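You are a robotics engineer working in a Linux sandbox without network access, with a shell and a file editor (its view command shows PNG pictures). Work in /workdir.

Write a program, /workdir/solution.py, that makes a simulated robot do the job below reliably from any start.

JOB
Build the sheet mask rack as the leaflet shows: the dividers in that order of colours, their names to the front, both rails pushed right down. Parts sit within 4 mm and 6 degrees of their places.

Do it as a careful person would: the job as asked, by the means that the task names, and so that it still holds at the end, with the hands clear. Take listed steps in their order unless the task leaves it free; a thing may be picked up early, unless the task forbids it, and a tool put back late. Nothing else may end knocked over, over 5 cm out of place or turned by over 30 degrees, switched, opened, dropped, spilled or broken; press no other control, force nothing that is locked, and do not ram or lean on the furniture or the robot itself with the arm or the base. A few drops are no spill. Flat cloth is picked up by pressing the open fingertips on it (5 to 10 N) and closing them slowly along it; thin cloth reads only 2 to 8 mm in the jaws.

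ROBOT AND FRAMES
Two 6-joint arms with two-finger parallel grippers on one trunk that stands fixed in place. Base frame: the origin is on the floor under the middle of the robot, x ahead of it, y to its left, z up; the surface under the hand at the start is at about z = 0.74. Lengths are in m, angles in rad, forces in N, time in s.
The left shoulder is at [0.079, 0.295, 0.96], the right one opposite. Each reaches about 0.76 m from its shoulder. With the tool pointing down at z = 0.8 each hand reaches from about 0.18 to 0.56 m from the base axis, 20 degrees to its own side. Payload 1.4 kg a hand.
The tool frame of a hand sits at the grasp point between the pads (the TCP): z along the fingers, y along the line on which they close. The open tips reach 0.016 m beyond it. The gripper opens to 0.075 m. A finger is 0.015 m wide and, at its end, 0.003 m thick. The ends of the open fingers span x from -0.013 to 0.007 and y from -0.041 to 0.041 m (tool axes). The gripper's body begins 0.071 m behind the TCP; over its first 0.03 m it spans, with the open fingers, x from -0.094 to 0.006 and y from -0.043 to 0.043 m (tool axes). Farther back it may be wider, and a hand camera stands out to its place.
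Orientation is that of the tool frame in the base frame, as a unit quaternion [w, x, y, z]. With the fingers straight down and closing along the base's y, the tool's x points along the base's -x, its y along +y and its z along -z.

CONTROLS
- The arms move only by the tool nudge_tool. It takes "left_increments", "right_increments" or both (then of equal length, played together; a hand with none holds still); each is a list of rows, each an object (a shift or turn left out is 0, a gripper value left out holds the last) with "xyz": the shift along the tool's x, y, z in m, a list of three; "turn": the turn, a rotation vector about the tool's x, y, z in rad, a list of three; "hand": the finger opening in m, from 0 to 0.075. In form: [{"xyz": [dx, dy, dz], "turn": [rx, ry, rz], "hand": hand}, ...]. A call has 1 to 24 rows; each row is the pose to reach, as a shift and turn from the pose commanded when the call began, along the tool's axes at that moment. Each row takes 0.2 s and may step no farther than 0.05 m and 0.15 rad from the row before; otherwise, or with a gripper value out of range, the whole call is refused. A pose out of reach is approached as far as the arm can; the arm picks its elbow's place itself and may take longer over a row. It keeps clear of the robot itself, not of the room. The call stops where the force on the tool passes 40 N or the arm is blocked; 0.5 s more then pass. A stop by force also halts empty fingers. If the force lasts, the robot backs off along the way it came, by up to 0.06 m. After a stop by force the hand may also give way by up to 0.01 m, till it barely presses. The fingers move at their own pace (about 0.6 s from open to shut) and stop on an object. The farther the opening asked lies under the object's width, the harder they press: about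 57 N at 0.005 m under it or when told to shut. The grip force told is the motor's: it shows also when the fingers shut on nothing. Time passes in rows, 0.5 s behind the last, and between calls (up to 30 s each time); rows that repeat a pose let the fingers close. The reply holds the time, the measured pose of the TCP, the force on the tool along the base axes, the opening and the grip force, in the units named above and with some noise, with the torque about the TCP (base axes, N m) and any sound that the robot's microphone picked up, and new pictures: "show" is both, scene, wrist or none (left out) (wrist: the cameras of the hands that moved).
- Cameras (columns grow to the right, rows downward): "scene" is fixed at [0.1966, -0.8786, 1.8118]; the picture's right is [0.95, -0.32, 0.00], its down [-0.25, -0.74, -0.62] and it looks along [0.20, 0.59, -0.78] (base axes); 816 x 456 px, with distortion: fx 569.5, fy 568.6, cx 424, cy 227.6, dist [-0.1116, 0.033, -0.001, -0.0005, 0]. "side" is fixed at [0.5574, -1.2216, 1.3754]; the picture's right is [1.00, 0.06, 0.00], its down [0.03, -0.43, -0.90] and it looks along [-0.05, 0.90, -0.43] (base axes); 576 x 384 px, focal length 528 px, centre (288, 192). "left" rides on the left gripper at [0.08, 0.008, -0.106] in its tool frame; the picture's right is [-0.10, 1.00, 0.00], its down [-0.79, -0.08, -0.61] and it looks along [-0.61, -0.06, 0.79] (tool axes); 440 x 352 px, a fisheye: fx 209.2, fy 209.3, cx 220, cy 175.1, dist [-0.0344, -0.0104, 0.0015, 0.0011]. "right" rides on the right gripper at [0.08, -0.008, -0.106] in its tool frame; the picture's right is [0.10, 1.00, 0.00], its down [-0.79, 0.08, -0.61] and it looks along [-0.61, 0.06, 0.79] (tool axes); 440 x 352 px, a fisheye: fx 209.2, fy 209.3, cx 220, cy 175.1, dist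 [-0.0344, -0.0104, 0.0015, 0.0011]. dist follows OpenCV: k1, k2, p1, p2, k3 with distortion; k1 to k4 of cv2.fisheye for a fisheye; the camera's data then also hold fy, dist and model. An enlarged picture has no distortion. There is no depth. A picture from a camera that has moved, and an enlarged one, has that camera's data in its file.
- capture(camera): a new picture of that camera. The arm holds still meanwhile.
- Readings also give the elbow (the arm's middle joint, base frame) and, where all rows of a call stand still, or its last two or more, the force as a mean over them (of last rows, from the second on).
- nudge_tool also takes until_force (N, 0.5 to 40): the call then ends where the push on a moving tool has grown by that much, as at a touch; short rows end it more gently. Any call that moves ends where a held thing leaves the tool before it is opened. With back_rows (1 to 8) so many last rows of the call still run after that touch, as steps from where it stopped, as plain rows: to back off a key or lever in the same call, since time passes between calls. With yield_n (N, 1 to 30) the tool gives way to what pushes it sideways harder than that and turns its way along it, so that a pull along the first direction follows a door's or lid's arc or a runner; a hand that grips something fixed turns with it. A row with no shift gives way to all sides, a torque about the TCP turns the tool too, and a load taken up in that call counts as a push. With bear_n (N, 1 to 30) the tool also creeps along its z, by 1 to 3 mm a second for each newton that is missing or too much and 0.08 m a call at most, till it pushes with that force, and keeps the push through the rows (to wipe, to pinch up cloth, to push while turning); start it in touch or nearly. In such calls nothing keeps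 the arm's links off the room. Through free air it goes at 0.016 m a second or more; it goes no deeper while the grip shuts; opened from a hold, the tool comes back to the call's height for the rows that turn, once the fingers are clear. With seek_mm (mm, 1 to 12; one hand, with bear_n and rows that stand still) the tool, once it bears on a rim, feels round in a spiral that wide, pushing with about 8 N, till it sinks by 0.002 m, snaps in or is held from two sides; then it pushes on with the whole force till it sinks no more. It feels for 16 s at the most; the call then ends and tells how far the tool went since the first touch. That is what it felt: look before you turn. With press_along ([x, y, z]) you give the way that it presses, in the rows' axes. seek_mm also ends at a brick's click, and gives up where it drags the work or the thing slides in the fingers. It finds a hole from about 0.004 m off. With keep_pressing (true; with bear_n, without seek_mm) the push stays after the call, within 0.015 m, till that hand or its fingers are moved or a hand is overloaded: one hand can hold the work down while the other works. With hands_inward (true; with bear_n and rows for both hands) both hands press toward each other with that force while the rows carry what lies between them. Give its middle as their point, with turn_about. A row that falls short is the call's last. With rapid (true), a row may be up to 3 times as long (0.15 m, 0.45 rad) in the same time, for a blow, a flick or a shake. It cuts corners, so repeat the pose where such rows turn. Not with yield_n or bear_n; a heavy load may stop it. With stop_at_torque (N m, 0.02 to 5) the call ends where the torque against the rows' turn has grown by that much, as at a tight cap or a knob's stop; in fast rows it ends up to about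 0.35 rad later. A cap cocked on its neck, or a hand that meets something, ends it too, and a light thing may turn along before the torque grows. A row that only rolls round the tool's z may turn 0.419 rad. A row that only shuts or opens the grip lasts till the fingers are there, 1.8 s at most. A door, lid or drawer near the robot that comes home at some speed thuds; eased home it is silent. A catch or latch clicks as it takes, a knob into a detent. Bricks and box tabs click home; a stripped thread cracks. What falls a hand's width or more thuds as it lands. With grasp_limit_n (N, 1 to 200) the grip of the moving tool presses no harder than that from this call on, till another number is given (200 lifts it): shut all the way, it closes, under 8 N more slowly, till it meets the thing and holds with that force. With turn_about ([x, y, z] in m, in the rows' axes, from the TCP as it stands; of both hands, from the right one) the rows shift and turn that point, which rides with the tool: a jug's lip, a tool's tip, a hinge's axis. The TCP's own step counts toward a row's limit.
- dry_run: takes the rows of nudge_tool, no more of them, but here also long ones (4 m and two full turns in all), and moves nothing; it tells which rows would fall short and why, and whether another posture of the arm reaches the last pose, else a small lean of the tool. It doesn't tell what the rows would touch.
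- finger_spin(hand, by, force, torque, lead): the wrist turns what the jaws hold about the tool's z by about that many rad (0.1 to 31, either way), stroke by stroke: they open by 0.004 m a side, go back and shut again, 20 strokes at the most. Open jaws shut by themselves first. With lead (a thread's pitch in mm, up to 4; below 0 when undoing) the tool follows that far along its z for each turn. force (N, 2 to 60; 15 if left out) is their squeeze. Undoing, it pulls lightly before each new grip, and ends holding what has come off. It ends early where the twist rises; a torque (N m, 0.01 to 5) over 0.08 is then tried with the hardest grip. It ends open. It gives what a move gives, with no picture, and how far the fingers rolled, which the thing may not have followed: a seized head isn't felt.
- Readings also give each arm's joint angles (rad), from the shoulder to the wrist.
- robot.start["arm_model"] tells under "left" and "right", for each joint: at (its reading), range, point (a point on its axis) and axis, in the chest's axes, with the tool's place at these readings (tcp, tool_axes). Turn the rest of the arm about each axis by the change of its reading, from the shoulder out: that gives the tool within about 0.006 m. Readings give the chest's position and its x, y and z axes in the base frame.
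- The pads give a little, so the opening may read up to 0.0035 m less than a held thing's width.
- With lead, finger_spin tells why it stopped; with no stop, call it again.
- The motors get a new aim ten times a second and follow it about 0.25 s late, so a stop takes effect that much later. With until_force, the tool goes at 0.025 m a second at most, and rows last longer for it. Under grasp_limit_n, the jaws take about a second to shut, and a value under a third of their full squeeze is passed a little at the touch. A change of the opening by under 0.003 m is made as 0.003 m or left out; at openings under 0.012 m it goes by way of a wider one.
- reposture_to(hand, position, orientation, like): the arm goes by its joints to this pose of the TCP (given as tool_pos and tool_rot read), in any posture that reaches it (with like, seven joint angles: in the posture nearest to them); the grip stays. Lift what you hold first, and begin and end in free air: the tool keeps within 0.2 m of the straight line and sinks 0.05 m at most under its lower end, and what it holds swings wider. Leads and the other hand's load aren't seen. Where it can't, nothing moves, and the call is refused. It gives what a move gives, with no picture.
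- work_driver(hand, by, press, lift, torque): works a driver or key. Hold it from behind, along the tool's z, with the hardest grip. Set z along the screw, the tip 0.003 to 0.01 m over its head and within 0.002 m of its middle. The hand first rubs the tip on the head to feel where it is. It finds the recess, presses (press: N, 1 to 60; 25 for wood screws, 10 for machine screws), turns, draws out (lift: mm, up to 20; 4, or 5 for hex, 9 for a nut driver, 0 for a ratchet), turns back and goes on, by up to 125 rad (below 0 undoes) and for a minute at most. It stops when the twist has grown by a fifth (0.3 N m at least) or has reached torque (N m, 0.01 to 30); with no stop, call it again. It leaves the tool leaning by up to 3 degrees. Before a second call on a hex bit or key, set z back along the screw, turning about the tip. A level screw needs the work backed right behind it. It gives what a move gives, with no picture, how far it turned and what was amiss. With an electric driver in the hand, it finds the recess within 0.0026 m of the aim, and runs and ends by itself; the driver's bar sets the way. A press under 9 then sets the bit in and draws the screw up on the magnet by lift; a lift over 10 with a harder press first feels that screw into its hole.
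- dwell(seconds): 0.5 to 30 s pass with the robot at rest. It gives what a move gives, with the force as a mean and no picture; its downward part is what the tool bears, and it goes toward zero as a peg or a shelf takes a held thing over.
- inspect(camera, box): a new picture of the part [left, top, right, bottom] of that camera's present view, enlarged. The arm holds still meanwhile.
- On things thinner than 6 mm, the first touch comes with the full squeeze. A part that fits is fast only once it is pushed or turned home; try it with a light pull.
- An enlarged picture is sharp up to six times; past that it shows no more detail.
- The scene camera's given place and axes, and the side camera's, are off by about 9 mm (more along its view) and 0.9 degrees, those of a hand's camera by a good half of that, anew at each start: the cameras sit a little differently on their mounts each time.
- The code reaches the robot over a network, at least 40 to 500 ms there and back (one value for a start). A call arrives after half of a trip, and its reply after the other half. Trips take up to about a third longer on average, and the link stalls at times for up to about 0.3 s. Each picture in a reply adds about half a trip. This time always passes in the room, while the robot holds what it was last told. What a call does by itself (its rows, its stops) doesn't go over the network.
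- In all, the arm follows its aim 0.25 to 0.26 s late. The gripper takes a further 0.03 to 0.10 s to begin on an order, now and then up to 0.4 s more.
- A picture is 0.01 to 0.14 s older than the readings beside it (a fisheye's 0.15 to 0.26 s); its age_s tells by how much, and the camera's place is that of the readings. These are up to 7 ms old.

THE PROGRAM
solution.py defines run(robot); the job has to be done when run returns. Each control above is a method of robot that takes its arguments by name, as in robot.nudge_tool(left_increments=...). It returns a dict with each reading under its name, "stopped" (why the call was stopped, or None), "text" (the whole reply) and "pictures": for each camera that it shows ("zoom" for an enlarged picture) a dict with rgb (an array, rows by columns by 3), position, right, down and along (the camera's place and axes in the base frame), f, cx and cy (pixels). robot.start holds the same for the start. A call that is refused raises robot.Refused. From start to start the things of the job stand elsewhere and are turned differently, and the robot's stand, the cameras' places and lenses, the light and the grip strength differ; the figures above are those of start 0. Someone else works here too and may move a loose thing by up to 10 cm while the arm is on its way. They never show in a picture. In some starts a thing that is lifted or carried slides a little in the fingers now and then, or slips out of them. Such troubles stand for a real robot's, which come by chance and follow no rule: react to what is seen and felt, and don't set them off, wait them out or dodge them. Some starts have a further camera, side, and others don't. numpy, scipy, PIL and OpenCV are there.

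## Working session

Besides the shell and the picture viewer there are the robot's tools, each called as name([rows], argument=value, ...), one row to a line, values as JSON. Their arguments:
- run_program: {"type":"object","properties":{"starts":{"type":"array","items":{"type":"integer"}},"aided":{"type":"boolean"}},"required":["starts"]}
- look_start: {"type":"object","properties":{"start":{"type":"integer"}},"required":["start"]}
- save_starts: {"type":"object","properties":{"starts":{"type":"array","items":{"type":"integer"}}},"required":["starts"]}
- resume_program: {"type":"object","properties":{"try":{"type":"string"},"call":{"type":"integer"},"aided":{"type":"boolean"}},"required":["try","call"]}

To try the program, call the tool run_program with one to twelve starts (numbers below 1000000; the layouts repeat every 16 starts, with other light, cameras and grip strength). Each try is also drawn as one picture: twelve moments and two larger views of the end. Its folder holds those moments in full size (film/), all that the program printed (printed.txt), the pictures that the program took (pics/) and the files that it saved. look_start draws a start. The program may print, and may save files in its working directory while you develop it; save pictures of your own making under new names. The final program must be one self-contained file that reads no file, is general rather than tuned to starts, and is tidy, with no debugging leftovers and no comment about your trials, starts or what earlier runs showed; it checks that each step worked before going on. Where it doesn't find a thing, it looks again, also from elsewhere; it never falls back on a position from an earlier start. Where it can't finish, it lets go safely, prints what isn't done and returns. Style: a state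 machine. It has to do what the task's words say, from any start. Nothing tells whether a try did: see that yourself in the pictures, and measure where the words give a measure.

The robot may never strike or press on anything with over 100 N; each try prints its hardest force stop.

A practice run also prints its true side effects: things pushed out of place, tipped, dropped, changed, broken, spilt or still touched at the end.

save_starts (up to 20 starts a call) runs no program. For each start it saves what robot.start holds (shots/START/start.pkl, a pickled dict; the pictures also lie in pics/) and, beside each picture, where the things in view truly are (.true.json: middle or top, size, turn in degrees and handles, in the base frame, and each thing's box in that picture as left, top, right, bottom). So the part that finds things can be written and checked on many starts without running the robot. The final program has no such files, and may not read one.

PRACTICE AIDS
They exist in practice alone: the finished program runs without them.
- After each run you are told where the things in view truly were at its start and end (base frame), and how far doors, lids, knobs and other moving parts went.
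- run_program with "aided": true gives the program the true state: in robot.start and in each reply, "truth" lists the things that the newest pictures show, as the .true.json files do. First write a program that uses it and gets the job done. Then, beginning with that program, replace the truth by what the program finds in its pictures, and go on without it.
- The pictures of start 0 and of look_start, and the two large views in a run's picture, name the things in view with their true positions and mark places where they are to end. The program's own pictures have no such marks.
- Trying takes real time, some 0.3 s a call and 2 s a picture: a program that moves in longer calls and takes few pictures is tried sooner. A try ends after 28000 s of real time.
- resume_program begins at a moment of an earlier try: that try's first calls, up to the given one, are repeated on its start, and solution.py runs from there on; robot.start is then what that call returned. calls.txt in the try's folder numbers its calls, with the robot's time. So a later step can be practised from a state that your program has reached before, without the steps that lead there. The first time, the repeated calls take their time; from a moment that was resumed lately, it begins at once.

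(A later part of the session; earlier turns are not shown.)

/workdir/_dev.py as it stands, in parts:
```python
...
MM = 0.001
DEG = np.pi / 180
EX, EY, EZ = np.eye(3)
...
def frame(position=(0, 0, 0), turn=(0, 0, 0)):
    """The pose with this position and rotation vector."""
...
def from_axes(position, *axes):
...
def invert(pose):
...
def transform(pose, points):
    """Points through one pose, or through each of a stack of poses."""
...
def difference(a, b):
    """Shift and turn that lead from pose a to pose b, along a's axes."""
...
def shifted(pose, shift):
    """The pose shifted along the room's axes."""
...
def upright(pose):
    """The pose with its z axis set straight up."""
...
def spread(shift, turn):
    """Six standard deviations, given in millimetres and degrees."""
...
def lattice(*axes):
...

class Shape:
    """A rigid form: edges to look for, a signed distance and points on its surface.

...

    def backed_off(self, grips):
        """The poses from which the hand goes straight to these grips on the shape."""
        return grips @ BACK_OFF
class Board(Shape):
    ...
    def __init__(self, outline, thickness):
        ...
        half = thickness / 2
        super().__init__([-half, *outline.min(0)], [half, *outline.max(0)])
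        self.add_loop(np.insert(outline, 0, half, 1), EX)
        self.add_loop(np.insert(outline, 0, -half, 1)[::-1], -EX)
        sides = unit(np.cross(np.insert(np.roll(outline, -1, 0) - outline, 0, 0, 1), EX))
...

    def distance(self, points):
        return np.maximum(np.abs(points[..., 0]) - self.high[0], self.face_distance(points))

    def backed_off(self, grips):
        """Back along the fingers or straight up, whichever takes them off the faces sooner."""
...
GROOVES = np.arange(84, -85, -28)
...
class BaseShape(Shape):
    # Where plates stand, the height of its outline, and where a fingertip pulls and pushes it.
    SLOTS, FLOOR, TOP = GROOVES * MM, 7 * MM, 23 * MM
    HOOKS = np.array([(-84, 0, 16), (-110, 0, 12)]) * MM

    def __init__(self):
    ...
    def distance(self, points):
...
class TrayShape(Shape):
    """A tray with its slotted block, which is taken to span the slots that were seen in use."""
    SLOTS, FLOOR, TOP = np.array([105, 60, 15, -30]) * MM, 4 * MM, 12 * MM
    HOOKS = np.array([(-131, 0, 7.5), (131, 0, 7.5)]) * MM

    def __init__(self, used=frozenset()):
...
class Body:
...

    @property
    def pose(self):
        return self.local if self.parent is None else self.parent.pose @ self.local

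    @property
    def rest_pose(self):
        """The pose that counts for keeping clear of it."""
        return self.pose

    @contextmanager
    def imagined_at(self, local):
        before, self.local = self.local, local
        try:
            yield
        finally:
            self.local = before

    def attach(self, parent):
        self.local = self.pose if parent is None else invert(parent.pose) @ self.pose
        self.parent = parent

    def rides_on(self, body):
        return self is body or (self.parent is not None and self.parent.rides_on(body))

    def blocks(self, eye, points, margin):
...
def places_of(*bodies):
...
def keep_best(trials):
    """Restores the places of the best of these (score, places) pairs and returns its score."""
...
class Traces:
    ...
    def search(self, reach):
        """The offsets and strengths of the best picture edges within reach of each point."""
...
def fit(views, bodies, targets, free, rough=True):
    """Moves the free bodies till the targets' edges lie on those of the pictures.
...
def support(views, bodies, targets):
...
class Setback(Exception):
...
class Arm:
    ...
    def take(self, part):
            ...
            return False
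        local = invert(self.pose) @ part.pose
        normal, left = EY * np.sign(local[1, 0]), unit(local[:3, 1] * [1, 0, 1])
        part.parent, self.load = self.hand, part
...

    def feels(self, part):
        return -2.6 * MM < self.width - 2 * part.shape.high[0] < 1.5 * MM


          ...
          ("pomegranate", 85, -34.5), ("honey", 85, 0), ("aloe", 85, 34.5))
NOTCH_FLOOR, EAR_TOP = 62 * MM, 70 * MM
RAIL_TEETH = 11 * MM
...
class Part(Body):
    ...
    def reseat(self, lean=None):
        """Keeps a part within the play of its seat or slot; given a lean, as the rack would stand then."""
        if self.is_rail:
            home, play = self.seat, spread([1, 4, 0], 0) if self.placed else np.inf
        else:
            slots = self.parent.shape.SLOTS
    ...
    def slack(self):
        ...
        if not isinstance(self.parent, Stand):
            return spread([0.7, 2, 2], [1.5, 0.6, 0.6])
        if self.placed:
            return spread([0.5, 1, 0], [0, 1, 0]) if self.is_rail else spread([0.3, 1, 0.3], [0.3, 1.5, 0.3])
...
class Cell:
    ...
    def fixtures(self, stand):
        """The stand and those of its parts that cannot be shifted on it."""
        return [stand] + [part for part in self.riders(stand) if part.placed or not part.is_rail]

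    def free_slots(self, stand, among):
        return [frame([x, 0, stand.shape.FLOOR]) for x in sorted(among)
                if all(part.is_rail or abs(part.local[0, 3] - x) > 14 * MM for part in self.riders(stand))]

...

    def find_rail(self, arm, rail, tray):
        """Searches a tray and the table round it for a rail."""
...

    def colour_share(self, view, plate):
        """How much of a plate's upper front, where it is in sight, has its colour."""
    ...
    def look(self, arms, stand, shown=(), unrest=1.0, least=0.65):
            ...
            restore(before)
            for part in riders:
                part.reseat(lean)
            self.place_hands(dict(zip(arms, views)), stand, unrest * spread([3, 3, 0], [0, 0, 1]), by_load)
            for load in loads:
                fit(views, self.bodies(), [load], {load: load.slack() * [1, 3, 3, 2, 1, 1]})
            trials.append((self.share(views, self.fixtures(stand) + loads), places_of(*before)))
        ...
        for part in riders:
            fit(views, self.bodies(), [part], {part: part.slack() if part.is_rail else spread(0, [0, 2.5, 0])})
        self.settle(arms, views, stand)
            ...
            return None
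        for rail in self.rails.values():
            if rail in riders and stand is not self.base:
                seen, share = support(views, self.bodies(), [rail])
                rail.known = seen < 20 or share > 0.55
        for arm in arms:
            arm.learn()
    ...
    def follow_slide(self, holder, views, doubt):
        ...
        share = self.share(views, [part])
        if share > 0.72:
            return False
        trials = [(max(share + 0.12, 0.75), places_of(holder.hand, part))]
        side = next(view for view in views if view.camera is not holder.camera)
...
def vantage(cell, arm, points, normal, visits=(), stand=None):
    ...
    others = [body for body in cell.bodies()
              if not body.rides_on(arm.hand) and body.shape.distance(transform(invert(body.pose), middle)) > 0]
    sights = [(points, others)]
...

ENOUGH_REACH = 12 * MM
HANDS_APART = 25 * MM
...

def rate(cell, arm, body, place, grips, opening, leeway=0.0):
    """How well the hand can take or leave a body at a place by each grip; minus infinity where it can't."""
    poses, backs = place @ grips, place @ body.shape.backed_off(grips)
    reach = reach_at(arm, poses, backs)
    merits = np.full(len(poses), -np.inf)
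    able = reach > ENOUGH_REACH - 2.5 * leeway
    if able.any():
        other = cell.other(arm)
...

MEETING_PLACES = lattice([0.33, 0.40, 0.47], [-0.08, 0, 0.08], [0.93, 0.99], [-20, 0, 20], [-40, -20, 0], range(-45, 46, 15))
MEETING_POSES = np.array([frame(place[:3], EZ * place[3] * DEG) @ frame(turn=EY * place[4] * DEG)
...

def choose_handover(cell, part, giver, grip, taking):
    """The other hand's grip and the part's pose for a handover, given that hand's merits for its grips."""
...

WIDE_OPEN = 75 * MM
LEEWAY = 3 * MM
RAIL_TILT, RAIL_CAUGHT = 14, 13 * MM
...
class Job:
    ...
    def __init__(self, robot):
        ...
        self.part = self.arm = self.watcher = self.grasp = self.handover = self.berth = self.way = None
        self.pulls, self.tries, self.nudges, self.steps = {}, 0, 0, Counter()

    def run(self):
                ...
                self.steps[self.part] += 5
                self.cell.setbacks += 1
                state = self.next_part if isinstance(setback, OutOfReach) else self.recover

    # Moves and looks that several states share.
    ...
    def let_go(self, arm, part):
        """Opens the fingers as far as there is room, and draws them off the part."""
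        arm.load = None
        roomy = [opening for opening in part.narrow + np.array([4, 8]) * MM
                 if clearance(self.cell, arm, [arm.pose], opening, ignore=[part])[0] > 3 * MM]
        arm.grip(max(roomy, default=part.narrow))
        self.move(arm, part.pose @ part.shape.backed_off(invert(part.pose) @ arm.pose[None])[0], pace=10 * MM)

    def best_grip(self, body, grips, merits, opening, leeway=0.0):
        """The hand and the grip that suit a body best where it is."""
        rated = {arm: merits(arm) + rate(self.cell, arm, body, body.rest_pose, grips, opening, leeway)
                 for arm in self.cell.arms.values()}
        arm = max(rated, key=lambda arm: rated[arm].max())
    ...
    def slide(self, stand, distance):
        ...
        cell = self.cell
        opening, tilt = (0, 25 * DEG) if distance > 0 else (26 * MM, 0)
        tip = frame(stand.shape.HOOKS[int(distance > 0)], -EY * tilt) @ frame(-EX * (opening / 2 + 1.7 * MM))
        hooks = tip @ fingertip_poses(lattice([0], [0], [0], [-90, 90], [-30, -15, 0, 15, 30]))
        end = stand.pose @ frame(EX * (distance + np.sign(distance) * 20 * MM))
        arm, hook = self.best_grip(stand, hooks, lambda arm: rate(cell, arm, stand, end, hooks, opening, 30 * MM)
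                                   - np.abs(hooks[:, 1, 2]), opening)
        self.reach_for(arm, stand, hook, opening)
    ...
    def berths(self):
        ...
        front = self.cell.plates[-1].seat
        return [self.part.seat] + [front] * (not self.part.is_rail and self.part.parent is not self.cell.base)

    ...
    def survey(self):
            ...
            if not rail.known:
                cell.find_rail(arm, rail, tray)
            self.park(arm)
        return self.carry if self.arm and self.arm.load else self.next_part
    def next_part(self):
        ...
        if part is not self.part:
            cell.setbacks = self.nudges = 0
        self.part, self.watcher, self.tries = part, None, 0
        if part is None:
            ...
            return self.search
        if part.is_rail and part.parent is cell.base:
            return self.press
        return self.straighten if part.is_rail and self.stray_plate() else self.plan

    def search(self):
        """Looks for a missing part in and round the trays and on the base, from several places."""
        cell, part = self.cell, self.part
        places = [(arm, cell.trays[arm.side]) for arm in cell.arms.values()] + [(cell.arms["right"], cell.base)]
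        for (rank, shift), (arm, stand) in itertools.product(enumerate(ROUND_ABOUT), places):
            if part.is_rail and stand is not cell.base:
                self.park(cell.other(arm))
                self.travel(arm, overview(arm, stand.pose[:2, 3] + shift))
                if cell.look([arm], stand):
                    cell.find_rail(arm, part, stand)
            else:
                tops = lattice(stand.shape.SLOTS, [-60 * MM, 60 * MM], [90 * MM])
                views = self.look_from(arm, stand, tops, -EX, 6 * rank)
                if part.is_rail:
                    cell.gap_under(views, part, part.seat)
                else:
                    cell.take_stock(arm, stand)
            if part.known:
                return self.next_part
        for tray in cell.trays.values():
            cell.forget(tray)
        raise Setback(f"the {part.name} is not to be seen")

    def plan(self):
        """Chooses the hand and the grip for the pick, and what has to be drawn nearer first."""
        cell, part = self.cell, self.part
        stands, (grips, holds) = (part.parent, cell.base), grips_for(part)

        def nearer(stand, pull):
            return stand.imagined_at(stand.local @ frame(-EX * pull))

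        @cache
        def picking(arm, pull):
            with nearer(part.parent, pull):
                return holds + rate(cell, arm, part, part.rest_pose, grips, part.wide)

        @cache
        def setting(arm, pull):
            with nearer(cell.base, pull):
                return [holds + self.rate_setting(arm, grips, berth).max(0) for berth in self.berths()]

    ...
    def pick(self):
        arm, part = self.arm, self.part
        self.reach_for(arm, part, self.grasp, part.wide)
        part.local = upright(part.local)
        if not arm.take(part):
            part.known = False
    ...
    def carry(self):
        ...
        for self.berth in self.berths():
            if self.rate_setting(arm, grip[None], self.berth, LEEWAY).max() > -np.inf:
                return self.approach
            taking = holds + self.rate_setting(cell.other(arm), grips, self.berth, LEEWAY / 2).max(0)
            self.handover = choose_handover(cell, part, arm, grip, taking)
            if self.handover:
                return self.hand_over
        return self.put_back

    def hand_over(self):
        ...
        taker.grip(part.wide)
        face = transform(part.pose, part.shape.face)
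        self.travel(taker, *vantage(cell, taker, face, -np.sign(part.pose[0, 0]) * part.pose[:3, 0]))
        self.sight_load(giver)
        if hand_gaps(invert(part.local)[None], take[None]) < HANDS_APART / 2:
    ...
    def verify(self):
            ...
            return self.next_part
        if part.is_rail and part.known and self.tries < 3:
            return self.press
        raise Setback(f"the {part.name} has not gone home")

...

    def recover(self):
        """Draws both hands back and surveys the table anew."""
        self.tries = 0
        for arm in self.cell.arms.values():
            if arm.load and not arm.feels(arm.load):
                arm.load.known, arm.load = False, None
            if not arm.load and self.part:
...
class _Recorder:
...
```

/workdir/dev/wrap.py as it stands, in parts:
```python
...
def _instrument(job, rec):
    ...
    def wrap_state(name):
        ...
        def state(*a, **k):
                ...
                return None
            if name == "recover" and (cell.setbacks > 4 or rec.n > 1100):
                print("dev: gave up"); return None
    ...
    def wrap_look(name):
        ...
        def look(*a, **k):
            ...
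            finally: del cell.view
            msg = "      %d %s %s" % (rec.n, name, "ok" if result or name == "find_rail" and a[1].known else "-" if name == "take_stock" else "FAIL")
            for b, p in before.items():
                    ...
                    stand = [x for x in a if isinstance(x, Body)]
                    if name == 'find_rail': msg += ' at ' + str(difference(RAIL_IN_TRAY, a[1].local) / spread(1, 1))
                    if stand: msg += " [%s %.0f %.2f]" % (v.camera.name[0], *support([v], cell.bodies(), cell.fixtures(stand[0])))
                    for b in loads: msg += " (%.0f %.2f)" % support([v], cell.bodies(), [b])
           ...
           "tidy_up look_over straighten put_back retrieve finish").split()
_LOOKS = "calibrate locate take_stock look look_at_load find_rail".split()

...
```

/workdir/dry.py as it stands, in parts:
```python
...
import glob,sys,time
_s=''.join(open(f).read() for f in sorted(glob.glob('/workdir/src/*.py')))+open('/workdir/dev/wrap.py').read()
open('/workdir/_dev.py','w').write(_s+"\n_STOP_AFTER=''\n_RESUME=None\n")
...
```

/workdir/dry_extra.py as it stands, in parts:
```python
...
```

```bash
cd /workdir && python3 - <<'EOF'
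from ed import *
# ---- shapes
sub('b','''        super().__init__([-half, *outline.min(0)], [half, *outline.max(0)])
''','''        super().__init__([-half, *outline.min(0)], [half, *outline.max(0)])
        self.end_height = outline[outline[:, 0] == outline[:, 0].max(), 1].max() * MM
''')
sub('b','''    def backed_off(self, grips):
        """Back along''','''    def jaws(self, grip):
        """For a grip on the faces or across the edges: the axis it closes along, and the two sides on that."""
        return (EZ, np.array([0, self.end_height])) if by_edges(grip) else (EX, np.array([self.low[0], self.high[0]]))

    def backed_off(self, grips):
        """Back along''')
sub('b','''class Shape:
''','''def by_edges(grip):
    """Whether a hand at this place in a flat part's frame pinches its edges rather than its faces."""
    return abs(grip[0, 1]) < 0.7


class Shape:
''')
sub('b','''    # Where plates stand, the height of its outline, and where a fingertip pulls and pushes it.
''','''    # Where plates stand, the height of its outline, and where a fingertip can pull and push it.
''')
sub('b','''    HOOKS = np.array([(-84, 0, 16), (-110, 0, 12)]) * MM
''','''    HOOKS = np.vstack([(-84, 0, 16), lattice([-28, 0], [0], [18])]) * MM, np.array([(-110, 0, 12)]) * MM
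''')
sub('b','''    HOOKS = np.array([(-131, 0, 7.5), (131, 0, 7.5)]) * MM
''','''    HOOKS = np.array([[(-131, 0, 7.5)], [(131, 0, 7.5)]]) * MM
''')
# ---- arm
between('d','''        local = invert(self.pose) @ part.pose
        normal, left''','''    def feels''','''        grip = invert(part.pose) @ self.pose
        axis, sides = part.shape.jaws(grip)
        turn = frame(turn=np.cross(grip[:3, 1], axis * np.sign(grip[:3, 1] @ axis)))[:3, :3]
        middle = grip[:3, 3] + axis * (sides.mean() - axis @ grip[:3, 3])
        part.parent, part.local, self.load = self.hand, invert(from_axes(middle, *(turn @ grip[:3, :3]).T)), part
        return True

''')
sub('d','''        return -2.6 * MM < self.width - 2 * part.shape.high[0] < 1.5 * MM
''','''        _, sides = part.shape.jaws(invert(part.pose) @ self.pose)
        return -2.6 * MM < self.width - np.ptp(sides) < 1.5 * MM
''')
# ---- cell
sub('e','''NOTCH_FLOOR, EAR_TOP =''','''WIDE_OPEN = 75 * MM
NOTCH_FLOOR, EAR_TOP =''')
sub('g','''WIDE_OPEN = 75 * MM
''','')
sub('e','''    @property
    def rest_pose(self):
        """Plates sway freely in their slots, so they count as upright."""
        return upright(self.pose) if isinstance(self.parent, Stand) else self.pose
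''','''    @property
    def fallen(self):
        return isinstance(self.parent, Stand) and self.local[2, 2] < 0.7

    @property
    def loose(self):
        """Whether nothing keeps it in its place on or near its stand."""
        return self.fallen or self.is_rail and not self.placed

    @property
    def rest_pose(self):
        """Plates sway freely in their slots, so they count as upright."""
        return upright(self.pose) if isinstance(self.parent, Stand) and not self.fallen else self.pose

    def opening_for(self, grip):
        return min(self.wide + np.ptp(self.shape.jaws(grip)[1]) - 2 * self.shape.high[0], WIDE_OPEN)

    def attitudes(self):
        """How it may be found outside a slot: heights of its top over the table, and its poses under that top."""
        half, height = self.shape.high[[0, 2]]
        standing = [(TrayShape.FLOOR + height, frame(-EZ * height))] * self.is_rail
        lying = [frame(-EZ * half, EY * face * np.pi / 2) @ frame(-EZ * height / 2) for face in (1, -1)[:2 - self.is_rail]]
        return standing + [(2 * half + rest, pose) for rest in (4 * MM, 18 * MM) for pose in lying]
''')
sub('e','''        if self.is_rail:
            home, play = self.seat, spread([1, 4, 0], 0) if self.placed else np.inf
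''','''        if self.loose:
            return
        if self.is_rail:
            home, play = self.seat, spread([1, 4, 0], 0)
''')
sub('e','''            return spread([0.7, 2, 2], [1.5, 0.6, 0.6])
''','''            closing = np.abs(self.local[1, :3])
            return spread(2 - 1.3 * closing, 0.6 + 0.9 * closing)
        if self.fallen:
            return spread(2, 1)
''')
sub('e','''if part.placed or not part.is_rail]
''','''if not part.loose]
''')
sub('e','''if all(part.is_rail or abs(''','''if all(part.is_rail or part.fallen or abs(''')
between('e','''    def find_rail(''','''    def colour_share''','''    def find_loose(self, arm, part, stand, place):
        """Searches round a place for a standing rail or a fallen part; each likely find gets a close look."""
        part.known, part.parent = False, stand
        others, wide_view, trials = self.bodies(), self.view(arm), [(0.8, {})]
        for height, attitude in part.attitudes():
            top = shifted(stand.pose, np.r_[place - stand.pose[:2, 3], height])
            part.local = invert(stand.pose) @ top @ attitude
            for pose in sweep(wide_view, part, others, top, (0.13, 0.13), np.arange(-90, 270 if part.fallen else 90, 3) * DEG, 4):
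                on_table = not part.fallen and all(tray.distance(pose[:3, 3]) > 2 * MM for tray in self.trays.values())
                part.local = invert(stand.pose) @ shifted(pose, -EZ * TrayShape.FLOOR * on_table)
                if min(other.distance(transform(part.pose, part.shape.face)).min() for other in others) < -3 * MM:
                    continue
                view = self.view(arm, transform(part.pose, part.shape.surface * 1.3))
                for size in (2.5, 1) if part.fallen else (1.5,):
                    fit([view], others, [part], {part: size * part.slack()})
                seen, share = support([view], others, [part])
                trials.append((share * min(seen / 80, 1), places_of(part)))
                part.known = trials[-1][0] > 0.9
                if part.known:
                    return
        part.known = keep_best(trials) > trials[0][0]

''')
sub('b','''    def rides_on(self, body):''','''    def distance(self, points):
        return self.shape.distance(transform(invert(self.pose), points))

    def rides_on(self, body):''')
sub('f','''body.shape.distance(transform(invert(body.pose), middle)) > 0]''','''body.distance(middle) > 0]''')
sub('e','''{load: load.slack() * [1, 3, 3, 2, 1, 1]}''','''{load: load.slack() * [1, 3, 3, 2, 1, 1]}''')
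sub('e','''{part: part.slack() if part.is_rail else spread(0, [0, 2.5, 0])}''','''{part: part.slack() if part.is_rail or part.fallen else spread(0, [0, 2.5, 0])}''')
sub('e','''        for rail in self.rails.values():
            if rail in riders and stand is not self.base:
                seen, share = support(views, self.bodies(), [rail])
                rail.known = seen < 20 or share > 0.55
''','''        for part in riders:
            if part.fallen or part.loose and stand is not self.base:
                seen, share = support(views, self.bodies(), [part])
                part.known = seen < 20 or share > 0.55
''')
sub('e','''        if share > 0.72:
            return False
        trials''','''        if share > 0.72 or by_edges(invert(part.local)):
            return False
        trials''')
# ---- planner
sub('f','''ENOUGH_REACH = 12 * MM''','''def edge_grips(part):
    """Grips across the edges of a fallen part, the tips down to its lower face, and their merits."""
    up, (half, _, _) = np.sign(part.pose[2, 0]), part.shape.high
    lying = frame([-up * half, 0, part.shape.end_height / 2], EY * up * np.pi / 2)
    places = lattice([0], GROOVES[1:] + 14 if part.is_rail else [-77, 77], [0.5], [-90, 90], [-20, 0, 20])
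    return lying @ fingertip_poses(places), -np.abs(places[:, 4]) / (80 if part.is_rail else 20)


ENOUGH_REACH = 12 * MM''')
sub('f','''def rate(cell, arm, body, place, grips, opening, leeway=0.0):
    """How well the hand can take or leave a body at a place by each grip; minus infinity where it can't."""
''','''def rate(cell, arm, body, place, grips, opening, leeway=0.0, spare=0.0):
    """How well the hand can take or leave a body at a place by each grip; minus infinity where it can't.

    Leeway eases what is asked of gaps and reach; spare asks for so much more reach.
    """
''')
sub('f','''ENOUGH_REACH - 2.5 * leeway
''','''ENOUGH_REACH - 2.5 * leeway + spare
''')
between('f','''MEETING_PLACES = ''','''def choose_handover''','''@cache
def meeting_poses(across):
    """Poses of a part for a handover, and how awkward each is; hands across each other need it on its side."""
    turns = (range(0, 360, 45), [-60, -45, -30, 30, 45, 60], [-30, 0, 30]) if across else ([-20, 0, 20], [-40, -20, 0], range(-45, 46, 15))
    places = lattice([0.33, 0.40, 0.47], [-0.08, 0, 0.08], [0.93, 0.99], *turns)
    poses = [frame(place[:3], EZ * place[3] * DEG) @ frame(turn=EY * place[4] * DEG) @ frame(turn=EX * place[5] * DEG)
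             for place in places]
    return np.array(poses), np.abs(places[:, 3 + across:]).sum(1) / 60


def meeting(cell, part, giver, grip, take):
    """A pose of the part in which both hands can hold it with these grips, if there is one."""
    taker, (poses, awkward) = cell.other(giver), meeting_poses(by_edges(grip))
    grip_back, take_back = part.shape.backed_off(np.array([grip, take]))
    reach = np.minimum(reach_at(giver, poses @ grip, poses @ grip_back), reach_at(taker, poses @ take, poses @ take_back))
    merits = np.minimum(reach, 60 * MM) / (15 * MM) - awkward
    for pose in poses[best_few(np.where(reach > 18 * MM, merits, -np.inf), 12)]:
        gaps = []
        for arm, own, other in ((taker, [take, take_back], grip), (giver, [grip, grip_back], take)):
            with cell.other(arm).hand.imagined_at(pose @ other):
                gaps.append(clearance(cell, arm, pose @ own, part.opening_for(own[0]), False, [part]))
        if np.min(gaps) > HANDS_APART:
            return pose
    return None


''')
# ---- job
sub('g','''        self.pulls, self.tries, self.nudges, self.steps = {}, 0, 0, Counter()
''','''        self.pulls, self.lost_at, self.steps = {}, {}, Counter()
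        self.tries = self.nudges = self.spare = 0
''')
sub('g','''                self.cell.setbacks += 1
                state = self.next_part if isinstance(setback, OutOfReach) else self.recover
''','''                state = self.reconsider if isinstance(setback, OutOfReach) else self.recover
''')
sub('g','''        arm.load = None
        roomy = [opening for opening in part.narrow + np.array([4, 8]) * MM
                 if clearance(self.cell, arm, [arm.pose], opening, ignore=[part])[0] > 3 * MM]
        arm.grip(max(roomy, default=part.narrow))
        self.move(arm, part.pose @ part.shape.backed_off(invert(part.pose) @ arm.pose[None])[0], pace=10 * MM)
''','''        arm.load, grip = None, invert(part.pose) @ arm.pose
        roomy = [opening for opening in part.narrow + np.array([4, 8]) * MM
                 if clearance(self.cell, arm, [arm.pose], opening, ignore=[part])[0] > 3 * MM]
        arm.grip(part.opening_for(grip) if by_edges(grip) else max(roomy, default=part.narrow))
        self.move(arm, part.pose @ part.shape.backed_off(invert(part.pose) @ arm.pose[None])[0], pace=10 * MM)
''')
sub('g','''body.rest_pose, grips, opening, leeway)
''','''body.rest_pose, grips, opening, leeway, self.spare)
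''')
sub('g','''        opening, tilt = (0, 25 * DEG) if distance > 0 else (26 * MM, 0)
        tip = frame(stand.shape.HOOKS[int(distance > 0)], -EY * tilt) @ frame(-EX * (opening / 2 + 1.7 * MM))
        hooks = tip @ fingertip_poses(lattice([0], [0], [0], [-90, 90], [-30, -15, 0, 15, 30]))
''','''        opening, tilt = (0, 25 * DEG) if distance > 0 else (24.3 * MM, 0)
        hands = frame(-EX * (opening / 2 + 1.8 * MM)) @ fingertip_poses(lattice([0], [0], [0], [-90, 90], [-30, -15, 0, 15, 30]))
        hooks = np.vstack([frame(tip, -EY * tilt) @ hands for tip in stand.shape.HOOKS[int(distance > 0)]])
''')
sub('g','''                                   - np.abs(hooks[:, 1, 2]), opening)''','''                                   - np.abs(hooks[:, 1, 2]) - hooks[:, 0, 3] / (20 * MM), opening)''')
sub('g','''[front] * (not self.part.is_rail and self.part.parent is not self.cell.base)''','''[front] * (not self.part.is_rail and (self.part.fallen or self.part.parent is not self.cell.base))''')
sub('g','''cell.find_rail(arm, rail, tray)
            self.park''','''cell.find_loose(arm, rail, tray, (tray.pose @ RAIL_IN_TRAY)[:2, 3])
            self.park''')
sub('g','''            cell.setbacks = self.nudges = 0
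''','''            cell.setbacks = self.nudges = self.spare = 0
''')
sub('g','''        if part.is_rail and part.parent is cell.base:
            return self.press
''','''        if part.fallen:
            return self.retrieve
        if part.is_rail and part.parent is cell.base and part.local[2, 3] > BaseShape.TOP:
            return self.press
''')
between('g','''    def search(self):''','''    def plan(self):''','''    def search(self):
        """Looks for a missing part where it was lost, then in and round the trays and the base, from several places."""
        cell, part = self.cell, self.part
        places = [stand.pose[:2, 3] for stand in (*cell.trays.values(), cell.base)]
        if part in self.lost_at:
            places.insert(0, self.lost_at[part])
        for (rank, shift), place in itertools.product(enumerate(ROUND_ABOUT), places):
            stand = min(cell.stands, key=lambda stand: np.linalg.norm(stand.pose[:2, 3] - place))
            arm = cell.arms["left" if place[1] > 0 else "right"]
            self.park(cell.other(arm))
            self.travel(arm, overview(arm, place + shift))
            if cell.look([arm], stand):
                cell.find_loose(arm, part, stand, place + shift)
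            if not part.known and (stand is cell.base or not part.is_rail):
                views = self.look_from(arm, stand, lattice(stand.shape.SLOTS, [-60 * MM, 60 * MM], [90 * MM]), -EX, 6 * rank)
                if part.is_rail:
                    cell.gap_under(views, part, part.seat)
                else:
                    cell.take_stock(arm, stand)
            if part.known:
                return self.next_part
        for tray in cell.trays.values():
            cell.forget(tray)
        raise Setback(f"the {part.name} is not to be seen")

    def retrieve(self):
        """Chooses a grip across the edges of a fallen part, such that the other hand can take it by its faces."""
        cell, part = self.cell, self.part
        (grips, merits), (takes, holds) = edge_grips(part), grips_for(part)
        options = []
        for arm in cell.arms.values():
            picking = merits + rate(cell, arm, part, part.pose, grips, part.opening_for(grips[0]), LEEWAY, self.spare)
            taking = holds + np.maximum(self.rate_setting(cell.other(arm), takes, part.seat).max(0), -REGRIP_COST)
            for i in best_few(picking, 12):
                apart = np.where(hand_gaps(grips[i][None], takes)[0] > HANDS_APART + 5 * MM, taking, -np.inf)
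                options.append((picking[i] + apart.max(), arm, grips[i], apart))
        for _, self.arm, self.grasp, taking in sorted(options, key=itemgetter(0), reverse=True):
            if choose_handover(cell, part, self.arm, self.grasp, taking):
                return self.pick
        raise Setback(f"neither hand can get at the fallen {part.name}")

''')
sub('g','''grips, part.wide)

        @cache''','''grips, part.wide, spare=self.spare)

        @cache''')
sub('g','''self.rate_setting(arm, grips, berth).max(0) for berth''','''self.rate_setting(arm, grips, berth, leeway).max(0) for berth''')
sub('g','''(part.parent, cell.base), grips_for(part)
''','''(part.parent, cell.base), grips_for(part)
        leeway = LEEWAY * min(cell.setbacks, 3) / 4
''')
sub('g','''        self.reach_for(arm, part, self.grasp, part.wide)
        part.local = upright(part.local)
''','''        self.reach_for(arm, part, self.grasp, part.opening_for(self.grasp))
        part.local = invert(part.parent.pose) @ part.rest_pose
''')
sub('g','''            if self.rate_setting(arm, grip[None], self.berth, LEEWAY).max() > -np.inf:
                return self.approach
            taking = holds + self.rate_setting(cell.other(arm), grips, self.berth, LEEWAY / 2).max(0)
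            self.handover = choose_handover(cell, part, arm, grip, taking)
            if self.handover:
                return self.hand_over
        return self.put_back
''','''            if not by_edges(grip) and self.rate_setting(arm, grip[None], self.berth, LEEWAY).max() > -np.inf:
                return self.approach
            taking = holds + self.rate_setting(cell.other(arm), grips, self.berth, LEEWAY / 2).max(0)
            self.handover = choose_handover(cell, part, arm, grip, taking)
            if self.handover:
                return self.hand_over
        self.handover = by_edges(grip) and choose_handover(cell, part, arm, grip, holds)
        return self.hand_over if self.handover else self.put_back
''')
sub('g','''        face = transform(part.pose, part.shape.face)
        self.travel(taker, *vantage(cell, taker, face, -np.sign(part.pose[0, 0]) * part.pose[:3, 0]))
''','''        side = part.pose[:3, 0] * np.sign(part.pose[:2, 0] @ (taker.kinematics.column - part.pose[:2, 3]))
        self.travel(taker, *vantage(cell, taker, transform(part.pose, part.shape.face), side))
''')
sub('g','''        if part.is_rail and part.known and self.tries < 3:
            return self.press
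''','''        if part.is_rail and part.known:
            return self.press if self.tries < 3 else self.plan
''')
sub('g','''    def recover(self):
        """Draws both hands back and surveys the table anew."""
        self.tries = 0
        for arm in self.cell.arms.values():
            if arm.load and not arm.feels(arm.load):
''','''    def reconsider(self):
        """Plans anew, with more reach to spare."""
        self.spare += 8 * MM
        return self.next_part

    def recover(self):
        """Draws both hands back and surveys the table anew."""
        self.cell.setbacks += 1
        self.tries = self.spare = 0
        for arm in self.cell.arms.values():
            if arm.load and not arm.feels(arm.load):
                self.lost_at[arm.load] = arm.load.pose[:2, 3]
''')
s=open('dev/wrap.py').read()
s=s.replace('name == "find_rail" and a[1].known','name == "find_loose" and a[1].known').replace("look_at_load find_rail","look_at_load find_loose")
s=s.replace("if name == 'find_rail': msg += ' at ' + str(difference(RAIL_IN_TRAY, a[1].local) / spread(1, 1))","if name == 'find_loose': msg += ' at ' + str(a[1].pose[:3, 3] / MM) + ' up ' + str(a[1].pose[2, :3]); stand = [a[1]]")
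s=s.replace("support([v], cell.bodies(), cell.fixtures(stand[0])))","support([v], cell.bodies(), cell.fixtures(stand[0])))")
s=s.replace('cell.setbacks > 4 or','cell.setbacks > 3 or')
open('dev/wrap.py','w').write(s)
EOF
cat dry.py | head -60
```

```text
"""runs the job on a perfect, blind stand-in robot: tests the planning only. python3 dry.py starts..."""
import glob,sys,time
_s=''.join(open(f).read() for f in sorted(glob.glob('/workdir/src/*.py')))+open('/workdir/dev/wrap.py').read()
open('/workdir/_dev.py','w').write(_s+"\n_STOP_AFTER=''\n_RESUME=None\n")
import _dev
from _dev import *
import kin
class Fake:
    class Refused(Exception): pass
    def __init__(s,n):
        s.start=kin.start(n);s.r={k:v for k,v in s.start.items() if k!='pictures'};s.r['stopped']=None;s.minimum=(1,'')
    def nudge_tool(s,**k):
        for side in('left','right'):
            rows=k.get(side+'_increments')
            if not rows: continue
            assert len(rows)<=24
            arm=s.job.cell.arms[side];P=arm.read;last=np.zeros(6)
            for r in rows:
                st=np.r_[r.get('xyz',[0,0,0]),r.get('turn',[0,0,0])]
                d=difference(moved(P,last),moved(P,st));assert np.linalg.norm(d[:3])<.05 and np.linalg.norm(d[3:])<.15,d
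                last=st
                reach=arm.kinematics.inverse(moved(P,st)[None])[1][0]
                if reach<0: print('   !! out of reach',side,reach)
                if 'hand' in r: s.r[side+'_grip_width']=max(r['hand'],0 if s.job.part is None or s.empty() else 2*s.job.part.shape.high[0]-.0006)
            P=moved(P,last);q=Rotation.from_matrix(P[:3,:3]).as_quat()
            s.r[side+'_tool_pos']=P[:3,3].tolist();s.r[side+'_tool_rot']=[q[3],*q[:3]]
            s.r['t']+=.2*len(rows)+.7
            if k.get('until_force') and arm.load:
                seat=s.job.releases(s.job.berth)[0][2,3];low=(P@arm.load.local)[2,3]
                if low<seat: s.r[side+'_tool_pos'][2]+=seat-low
        return dict(s.r)
    def empty(s): return False
def truth_into(c,n):
    T=kin.truth(n)
    def pl(t,z): return frame([*t['centre'][:2],z],EZ*np.radians(t['yaw']+90))
    P={'base':pl(T['grooved base'],TABLE)}
    for sd,k,x in (('left','olive divider',60),('right','aloe divider',15)):
        P[sd+' tray']=pl(T[k],TABLE)@frame(EX*-x*MM)
    def locate(arm,stand,least,pinned=False):
        if stand not in c.stands: stand.local=P[stand.name];c.stands.append(stand)
        if c.leaflet_foot>9: c.leaflet_foot=c.base.pose[0,3]+LEAFLET_BEHIND_BASE
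        return True
    def take_stock(arm,stand):
        r=c.rails[arm.side]
        if r.known: return
        r.parent=c.trays[arm.side];r.local=RAIL_IN_TRAY;r.known=True
        for p,(sd,x) in zip(c.plates,(('right',105),('left',60),('right',60),('left',15),('right',-30),('left',105),('right',15))):
            if sd==arm.side: p.parent=c.trays[sd];p.local=frame([x*MM,0,TrayShape.FLOOR]);p.known=True;p.parent.shape=TrayShape(p.parent.shape.used|{x*MM})
    c.find_rail=lambda *a:None;c.locate=locate;c.take_stock=take_stock;c.calibrate=lambda a:True;c.look=lambda *a,**k:[1];c.look_at_load=lambda *a,**k:True
    def gu(v,p,b): p.local=b;return 0
    c.sways=lambda:np.array([3,0,-3*(getattr(c,'dn',0)<1),0,0,3,0])*MM+3*MM*(all(p.placed for p in c.parts) and getattr(c,'dn',0)<2)
    c.gap_under=gu;_dev.support=lambda *a:(100,1)
if __name__=='__main__':
    _dev._LOOKS=[]
    for n in map(int,sys.argv[1:]):
        print('=== start',n);f=Fake(n);rec=_dev._Recorder(f);job=f.job=Job(rec);truth_into(job.cell,n);_dev._instrument(job,rec)
        exec(open('/workdir/dry_extra.py').read())
        job.run()
```

```bash
cd /workdir && cat dry_extra.py drysum.sh; python3 - <<'EOF'
s=open('dry.py').read()
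s=s.replace("c.find_rail=","c.find_loose=").replace("else 2*s.job.part.shape.high[0]-.0006)","else np.ptp(s.job.part.shape.jaws(invert(s.job.part.pose)@P)[1])-.0006)")
open('dry.py','w').write(s)
EOF
cat > dryfall.py <<'EOF'
"""python3 dryfall.py PARTINDEX SEED layouts..: planning-only test of picking up a fallen part"""
from dry import *
import _dev,io,contextlib,re
_dev._LOOKS=[]
k,seed=int(sys.argv[1]),int(sys.argv[2])
for n in map(int,sys.argv[3:]):
    rng=np.random.default_rng([seed,n,k])
    f=Fake(n);rec=_dev._Recorder(f);job=f.job=Job(rec);c=job.cell;truth_into(c,n);_dev._instrument(job,rec)
    for a in c.arms.values():
        for st in (c.base,c.trays[a.side]): c.locate(a,st,0)
        c.take_stock(a,None)
    if c.base.pose[0,3]>.45: c.base.local=c.base.local@frame(-EX*(c.base.pose[0,3]-.45))
    for p in c.parts[:k]: p.parent,p.local,p.placed=c.base,p.seat,True
    c.sways=lambda:np.zeros(7)
    part=c.parts[k];tray=part.parent;part.known=False
    for _ in range(2000):
        h,att=part.attitudes()[part.is_rail+rng.integers(2-part.is_rail)]
        mid=tray.pose@frame([rng.uniform(-.2,0),rng.uniform(-.05,.05)-np.sign(tray.pose[1,3])*rng.uniform(0,.15),h],EZ*rng.uniform(0,6.28))
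        P=mid@att;pts=transform(P,part.shape.surface)
        if min(b.distance(pts).min() for b in c.bodies())>1*MM and pts[:,0].min()>.2: break
    part.local=invert(tray.pose)@P;part.known=True
    _dev._STOP_AFTER=part.name;job.survey=job.next_part
    out=io.StringIO();t0=time.time()
    with contextlib.redirect_stdout(out): job.run()
    L=[re.sub(r'^ *\d+ t\d+ cpu\d+ ','',l).replace(part.name+' ','') for l in out.getvalue().splitlines()]
    L=[l for l in L if not re.match('ALIGN|INSERT|RELEASE|PRESS|VERIFY|CARRY|NEXT_PART',l)]
    print(n,part.placed,'%.0fs'%(time.time()-t0),(mid[:2,3]*1e3).round(),'%.0f'%np.degrees(np.arctan2(P[1,1],P[0,1])),' | '.join(L)[:420],flush=True)
EOF
(python3 dryfall.py 8 0 0 1 2 3 7 13 > /tmp/a.txt 2>&1 &); python3 dryfall.py 7 0 0 1 2 3 7 13 2>&1 | tail -20; sleep 20; cat /tmp/a.txt | tail -20
```

```text
def _mk(job):
    inner=job.straighten
    def straighten():
        r=inner();job.cell.dn=getattr(job.cell,'dn',0)+1;return r
    job.straighten=straighten
_mk(job)
#!/bin/bash
cd /workdir; python3 dry.py >/dev/null
a=("$@"); h=$(( (${#a[@]}+1)/2 ))
(OMP_NUM_THREADS=1 OPENBLAS_NUM_THREADS=1 python3 dry.py ${a[@]:0:$h} > /tmp/d1.txt 2>&1 & sleep 1; OMP_NUM_THREADS=1 OPENBLAS_NUM_THREADS=1 python3 dry.py ${a[@]:$h} > /tmp/d2.txt 2>&1; wait)
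cat /tmp/d1.txt /tmp/d2.txt | grep -E "===|PICK|ALIGN|HAND_OVER|DRAW|FINISH|STRAIGHT|^[a-zA-Z_ ]+:|!!|Error" | awk '/===/{printf "\n%s ",$3;next} /PICK/{printf "| %s%s %s>",substr($5,1,3),substr($6,1,1),substr($7,1,1);next} /HAND_OVER/{printf "x";next} /ALIGN/{printf "%s ",substr($7,1,1);next} /DRAW/{$1=$2=$3=$4=$5=$6=$7="";printf "%s",$0;next} /STRAIGHT/{printf " S ";next} /FINISH/{printf " %s %s",$2,$3;next} {printf " ** %s",$0}' | tr -s ' '; echo
Traceback (most recent call last):
  File "/workdir/dryfall.py", line 7, in <module>
    rng=np.random.default_rng([seed,n,k])
        ^^
NameError: name 'np' is not defined. Did you mean: 'n'?
Traceback (most recent call last):
  File "/workdir/dryfall.py", line 24, in <module>
    with contextlib.redirect_stdout(out): job.run()
                                          ~~~~~~~^^
  File "/workdir/_dev.py", line 1604, in run
    state = state()
  File "/workdir/_dev.py", line 2291, in state
    return inner(*a, **k)
  File "/workdir/_dev.py", line 1906, in plan
    for pulls in sorted(itertools.product(PULLS, PULLS), key=trouble):
                 ~~~~~~^^^^^^^^^^^^^^^^^^^^^^^^^^^^^^^^^^^^^^^^^^^^^^
  File "/workdir/_dev.py", line 1903, in trouble
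    return sum(20 * MM + pull + 0.1 * (stand.drawn + pull + 5 * MM > MOST_OUT_OF_PLACE)
  File "/workdir/_dev.py", line 1903, in <genexpr>
    return sum(20 * MM + pull + 0.1 * (stand.drawn + pull + 5 * MM > MOST_OUT_OF_PLACE)
                                       ^^^^^^^^^^^
AttributeError: 'Body' object has no attribute 'drawn'
```

```bash
cd /workdir && python3 - <<'EOF'
for f in('dry.py','rp.py'):
    s=open(f).read()
    s=s.replace("""open('/workdir/_dev.py','w').write(_s+"\\n_STOP_AFTER=''\\n_RESUME=None\\n")""","""import os as _os;_t='/workdir/_dev.%d'%_os.getpid();open(_t,'w').write(_s+"\\n_STOP_AFTER=''\\n_RESUME=None\\n");_os.replace(_t,'/workdir/_dev.py')""")
    open(f,'w').write(s)
s=open('dryfall.py').read()
s=s.replace("job.survey=job.next_part","job.survey=lambda:job.carry if job.arm and job.arm.load else job.next_part")
open('dryfall.py','w').write(s)
EOF
export OMP_NUM_THREADS=1; (python3 dryfall.py 8 0 0 1 2 3 7 13 > /tmp/a.txt 2>&1 &); timeout 500 python3 dryfall.py 7 0 0 1 2 3 7 13 2>&1 | tail -20; sleep 20; cat /tmp/a.txt | tail -20
```

```text
0 False 1s [254.   7.] -95 RETRIEVE   | retrieve: neither hand can get at the fallen left rail | RECOVER   | RETRIEVE   | retrieve: neither hand can get at the fallen left rail | RECOVER   | RETRIEVE   | retrieve: neither hand can get at the fallen left rail | RECOVER   | RETRIEVE   | retrieve: neither hand can get at the fallen left rail | RECOVER   | RETRIEVE   | retrieve: neither hand can get at the fallen left rail | dev: gave up
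1 False 30s [446.  42.] -155 RETRIEVE   | PICK right y+69 z12 h+1 l-0 | HAND_OVER right y+69 z12 h+1 l-0 | PUT_BACK left y-71 z30 h+1 l+0 | put_back: the does not go into the left tray | RECOVER left y-71 z30 h+1 l+0 | PUT_BACK left y-71 z30 h+1 l+0 | put_back: the does not go into the left tray | RECOVER left y-71 z30 h+1 l+0 | PUT_BACK left y-71 z30 h+1 l+0 | put_back: the does not go into the left tray | RECOVER left y-71 z30 h+1 l+0 | PUT_BA
2 False 1s [254.  90.] -88 RETRIEVE   | retrieve: neither hand can get at the fallen left rail | RECOVER   | RETRIEVE   | retrieve: neither hand can get at the fallen left rail | RECOVER   | RETRIEVE   | retrieve: neither hand can get at the fallen left rail | RECOVER   | RETRIEVE   | retrieve: neither hand can get at the fallen left rail | RECOVER   | RETRIEVE   | retrieve: neither hand can get at the fallen left rail | dev: gave up
3 True 6s [254. 223.] 97 RETRIEVE   | PICK left y+71 z12 h-1 l-0 | HAND_OVER left y+71 z12 h-1 l-0 | APPROACH right y-47 z30 h-1 l+20
7 False 20s [284.  11.] -69 RETRIEVE   | PICK right y+69 z12 h+1 l-0 | HAND_OVER right y+69 z12 h+1 l-0 |    !! out of reach left -0.00356793340120231 |    !! out of reach left -0.00356793340120231 |    !! out of reach left -0.00356793340120231 | PUT_BACK left y-71 z31 h+1 l+0 | put_back: the does not go into the left tray | RECOVER left y-71 z31 h+1 l+0 | PUT_BACK left y-71 z31 h+1 l+0 | put_back: the does not go into the left tray | RECOVER l
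13 False 2s [260.  86.] -89 RETRIEVE   | retrieve: neither hand can get at the fallen left rail | RECOVER   | RETRIEVE   | retrieve: neither hand can get at the fallen left rail | RECOVER   | RETRIEVE   | retrieve: neither hand can get at the fallen left rail | RECOVER   | RETRIEVE   | retrieve: neither hand can get at the fallen left rail | RECOVER   | RETRIEVE   | retrieve: neither hand can get at the fallen left rail | dev: gave up
0 False 10s [ 259. -261.] -76 RETRIEVE   | PICK right y+43 z12 h-1 l-0 | HAND_OVER right y+43 z12 h-1 l+0 | PUT_BACK left y-15 z30 h+1 l-0 | put_back: the does not go into the left tray | RECOVER left y-15 z30 h+1 l-0 | PUT_BACK left y-15 z30 h+1 l-0 | put_back: the does not go into the left tray | RECOVER left y-15 z30 h+1 l-0 | PUT_BACK left y-15 z30 h+1 l-0 | put_back: the does not go into the left tray | RECOVER left y-15 z30 h+1 l-0 | PUT_BA
1 False 1s [ 396. -283.] -18 RETRIEVE   | retrieve: neither hand can get at the fallen right rail | RECOVER   | RETRIEVE   | retrieve: neither hand can get at the fallen right rail | RECOVER   | RETRIEVE   | retrieve: neither hand can get at the fallen right rail | RECOVER   | RETRIEVE   | retrieve: neither hand can get at the fallen right rail | RECOVER   | RETRIEVE   | retrieve: neither hand can get at the fallen right rail | dev: gave up
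2 False 9s [ 303. -294.] 90 RETRIEVE   | PICK right y-15 z12 h+1 l-0 | HAND_OVER right y-15 z12 h+1 l+0 | PUT_BACK left y+43 z31 h-1 l-0 | put_back: the does not go into the left tray | RECOVER left y+43 z31 h-1 l-0 | PUT_BACK left y+43 z31 h-1 l-0 | put_back: the does not go into the left tray | RECOVER left y+43 z31 h-1 l-0 | PUT_BACK left y+43 z31 h-1 l-0 | put_back: the does not go into the left tray | RECOVER left y+43 z31 h-1 l-0 | PUT_BA
3 True 26s [ 299. -239.] -55 RETRIEVE   | PICK right y-69 z12 h-1 l-0 | HAND_OVER right y-69 z12 h-1 l+0 | HAND_OVER left y+76 z29 h-1 l-20 | APPROACH right y-75 z30 h-1 l+20
7 False 9s [ 269. -379.] 60 RETRIEVE   | PICK right y-43 z12 h+1 l-0 | HAND_OVER right y-43 z12 h+1 l+0 |    !! out of reach left -0.00356793340120231 |    !! out of reach left -0.00356793340120231 |    !! out of reach left -0.00356793340120231 | PUT_BACK left y+15 z31 h-1 l+0 | put_back: the does not go into the left tray | RECOVER left y+15 z31 h-1 l+0 | PUT_BACK left y+15 z31 h-1 l+0 | put_back: the does not go into the left tray | RECOVER l
13 False 19s [ 280. -347.] -117 RETRIEVE   | PICK right y+13 z12 h+1 l-0 | HAND_OVER right y+13 z12 h+1 l+0 | PUT_BACK left y+71 z31 h-1 l-0 | put_back: the does not go into the left tray | RECOVER left y+71 z31 h-1 l-0 | PUT_BACK left y+71 z31 h-1 l-0 | put_back: the does not go into the left tray | RECOVER left y+71 z31 h-1 l-0 | PUT_BACK left y+71 z31 h-1 l-0 | put_back: the does not go into the left tray | RECOVER left y+71 z31 h-1 l-0 | PUT_BA
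```

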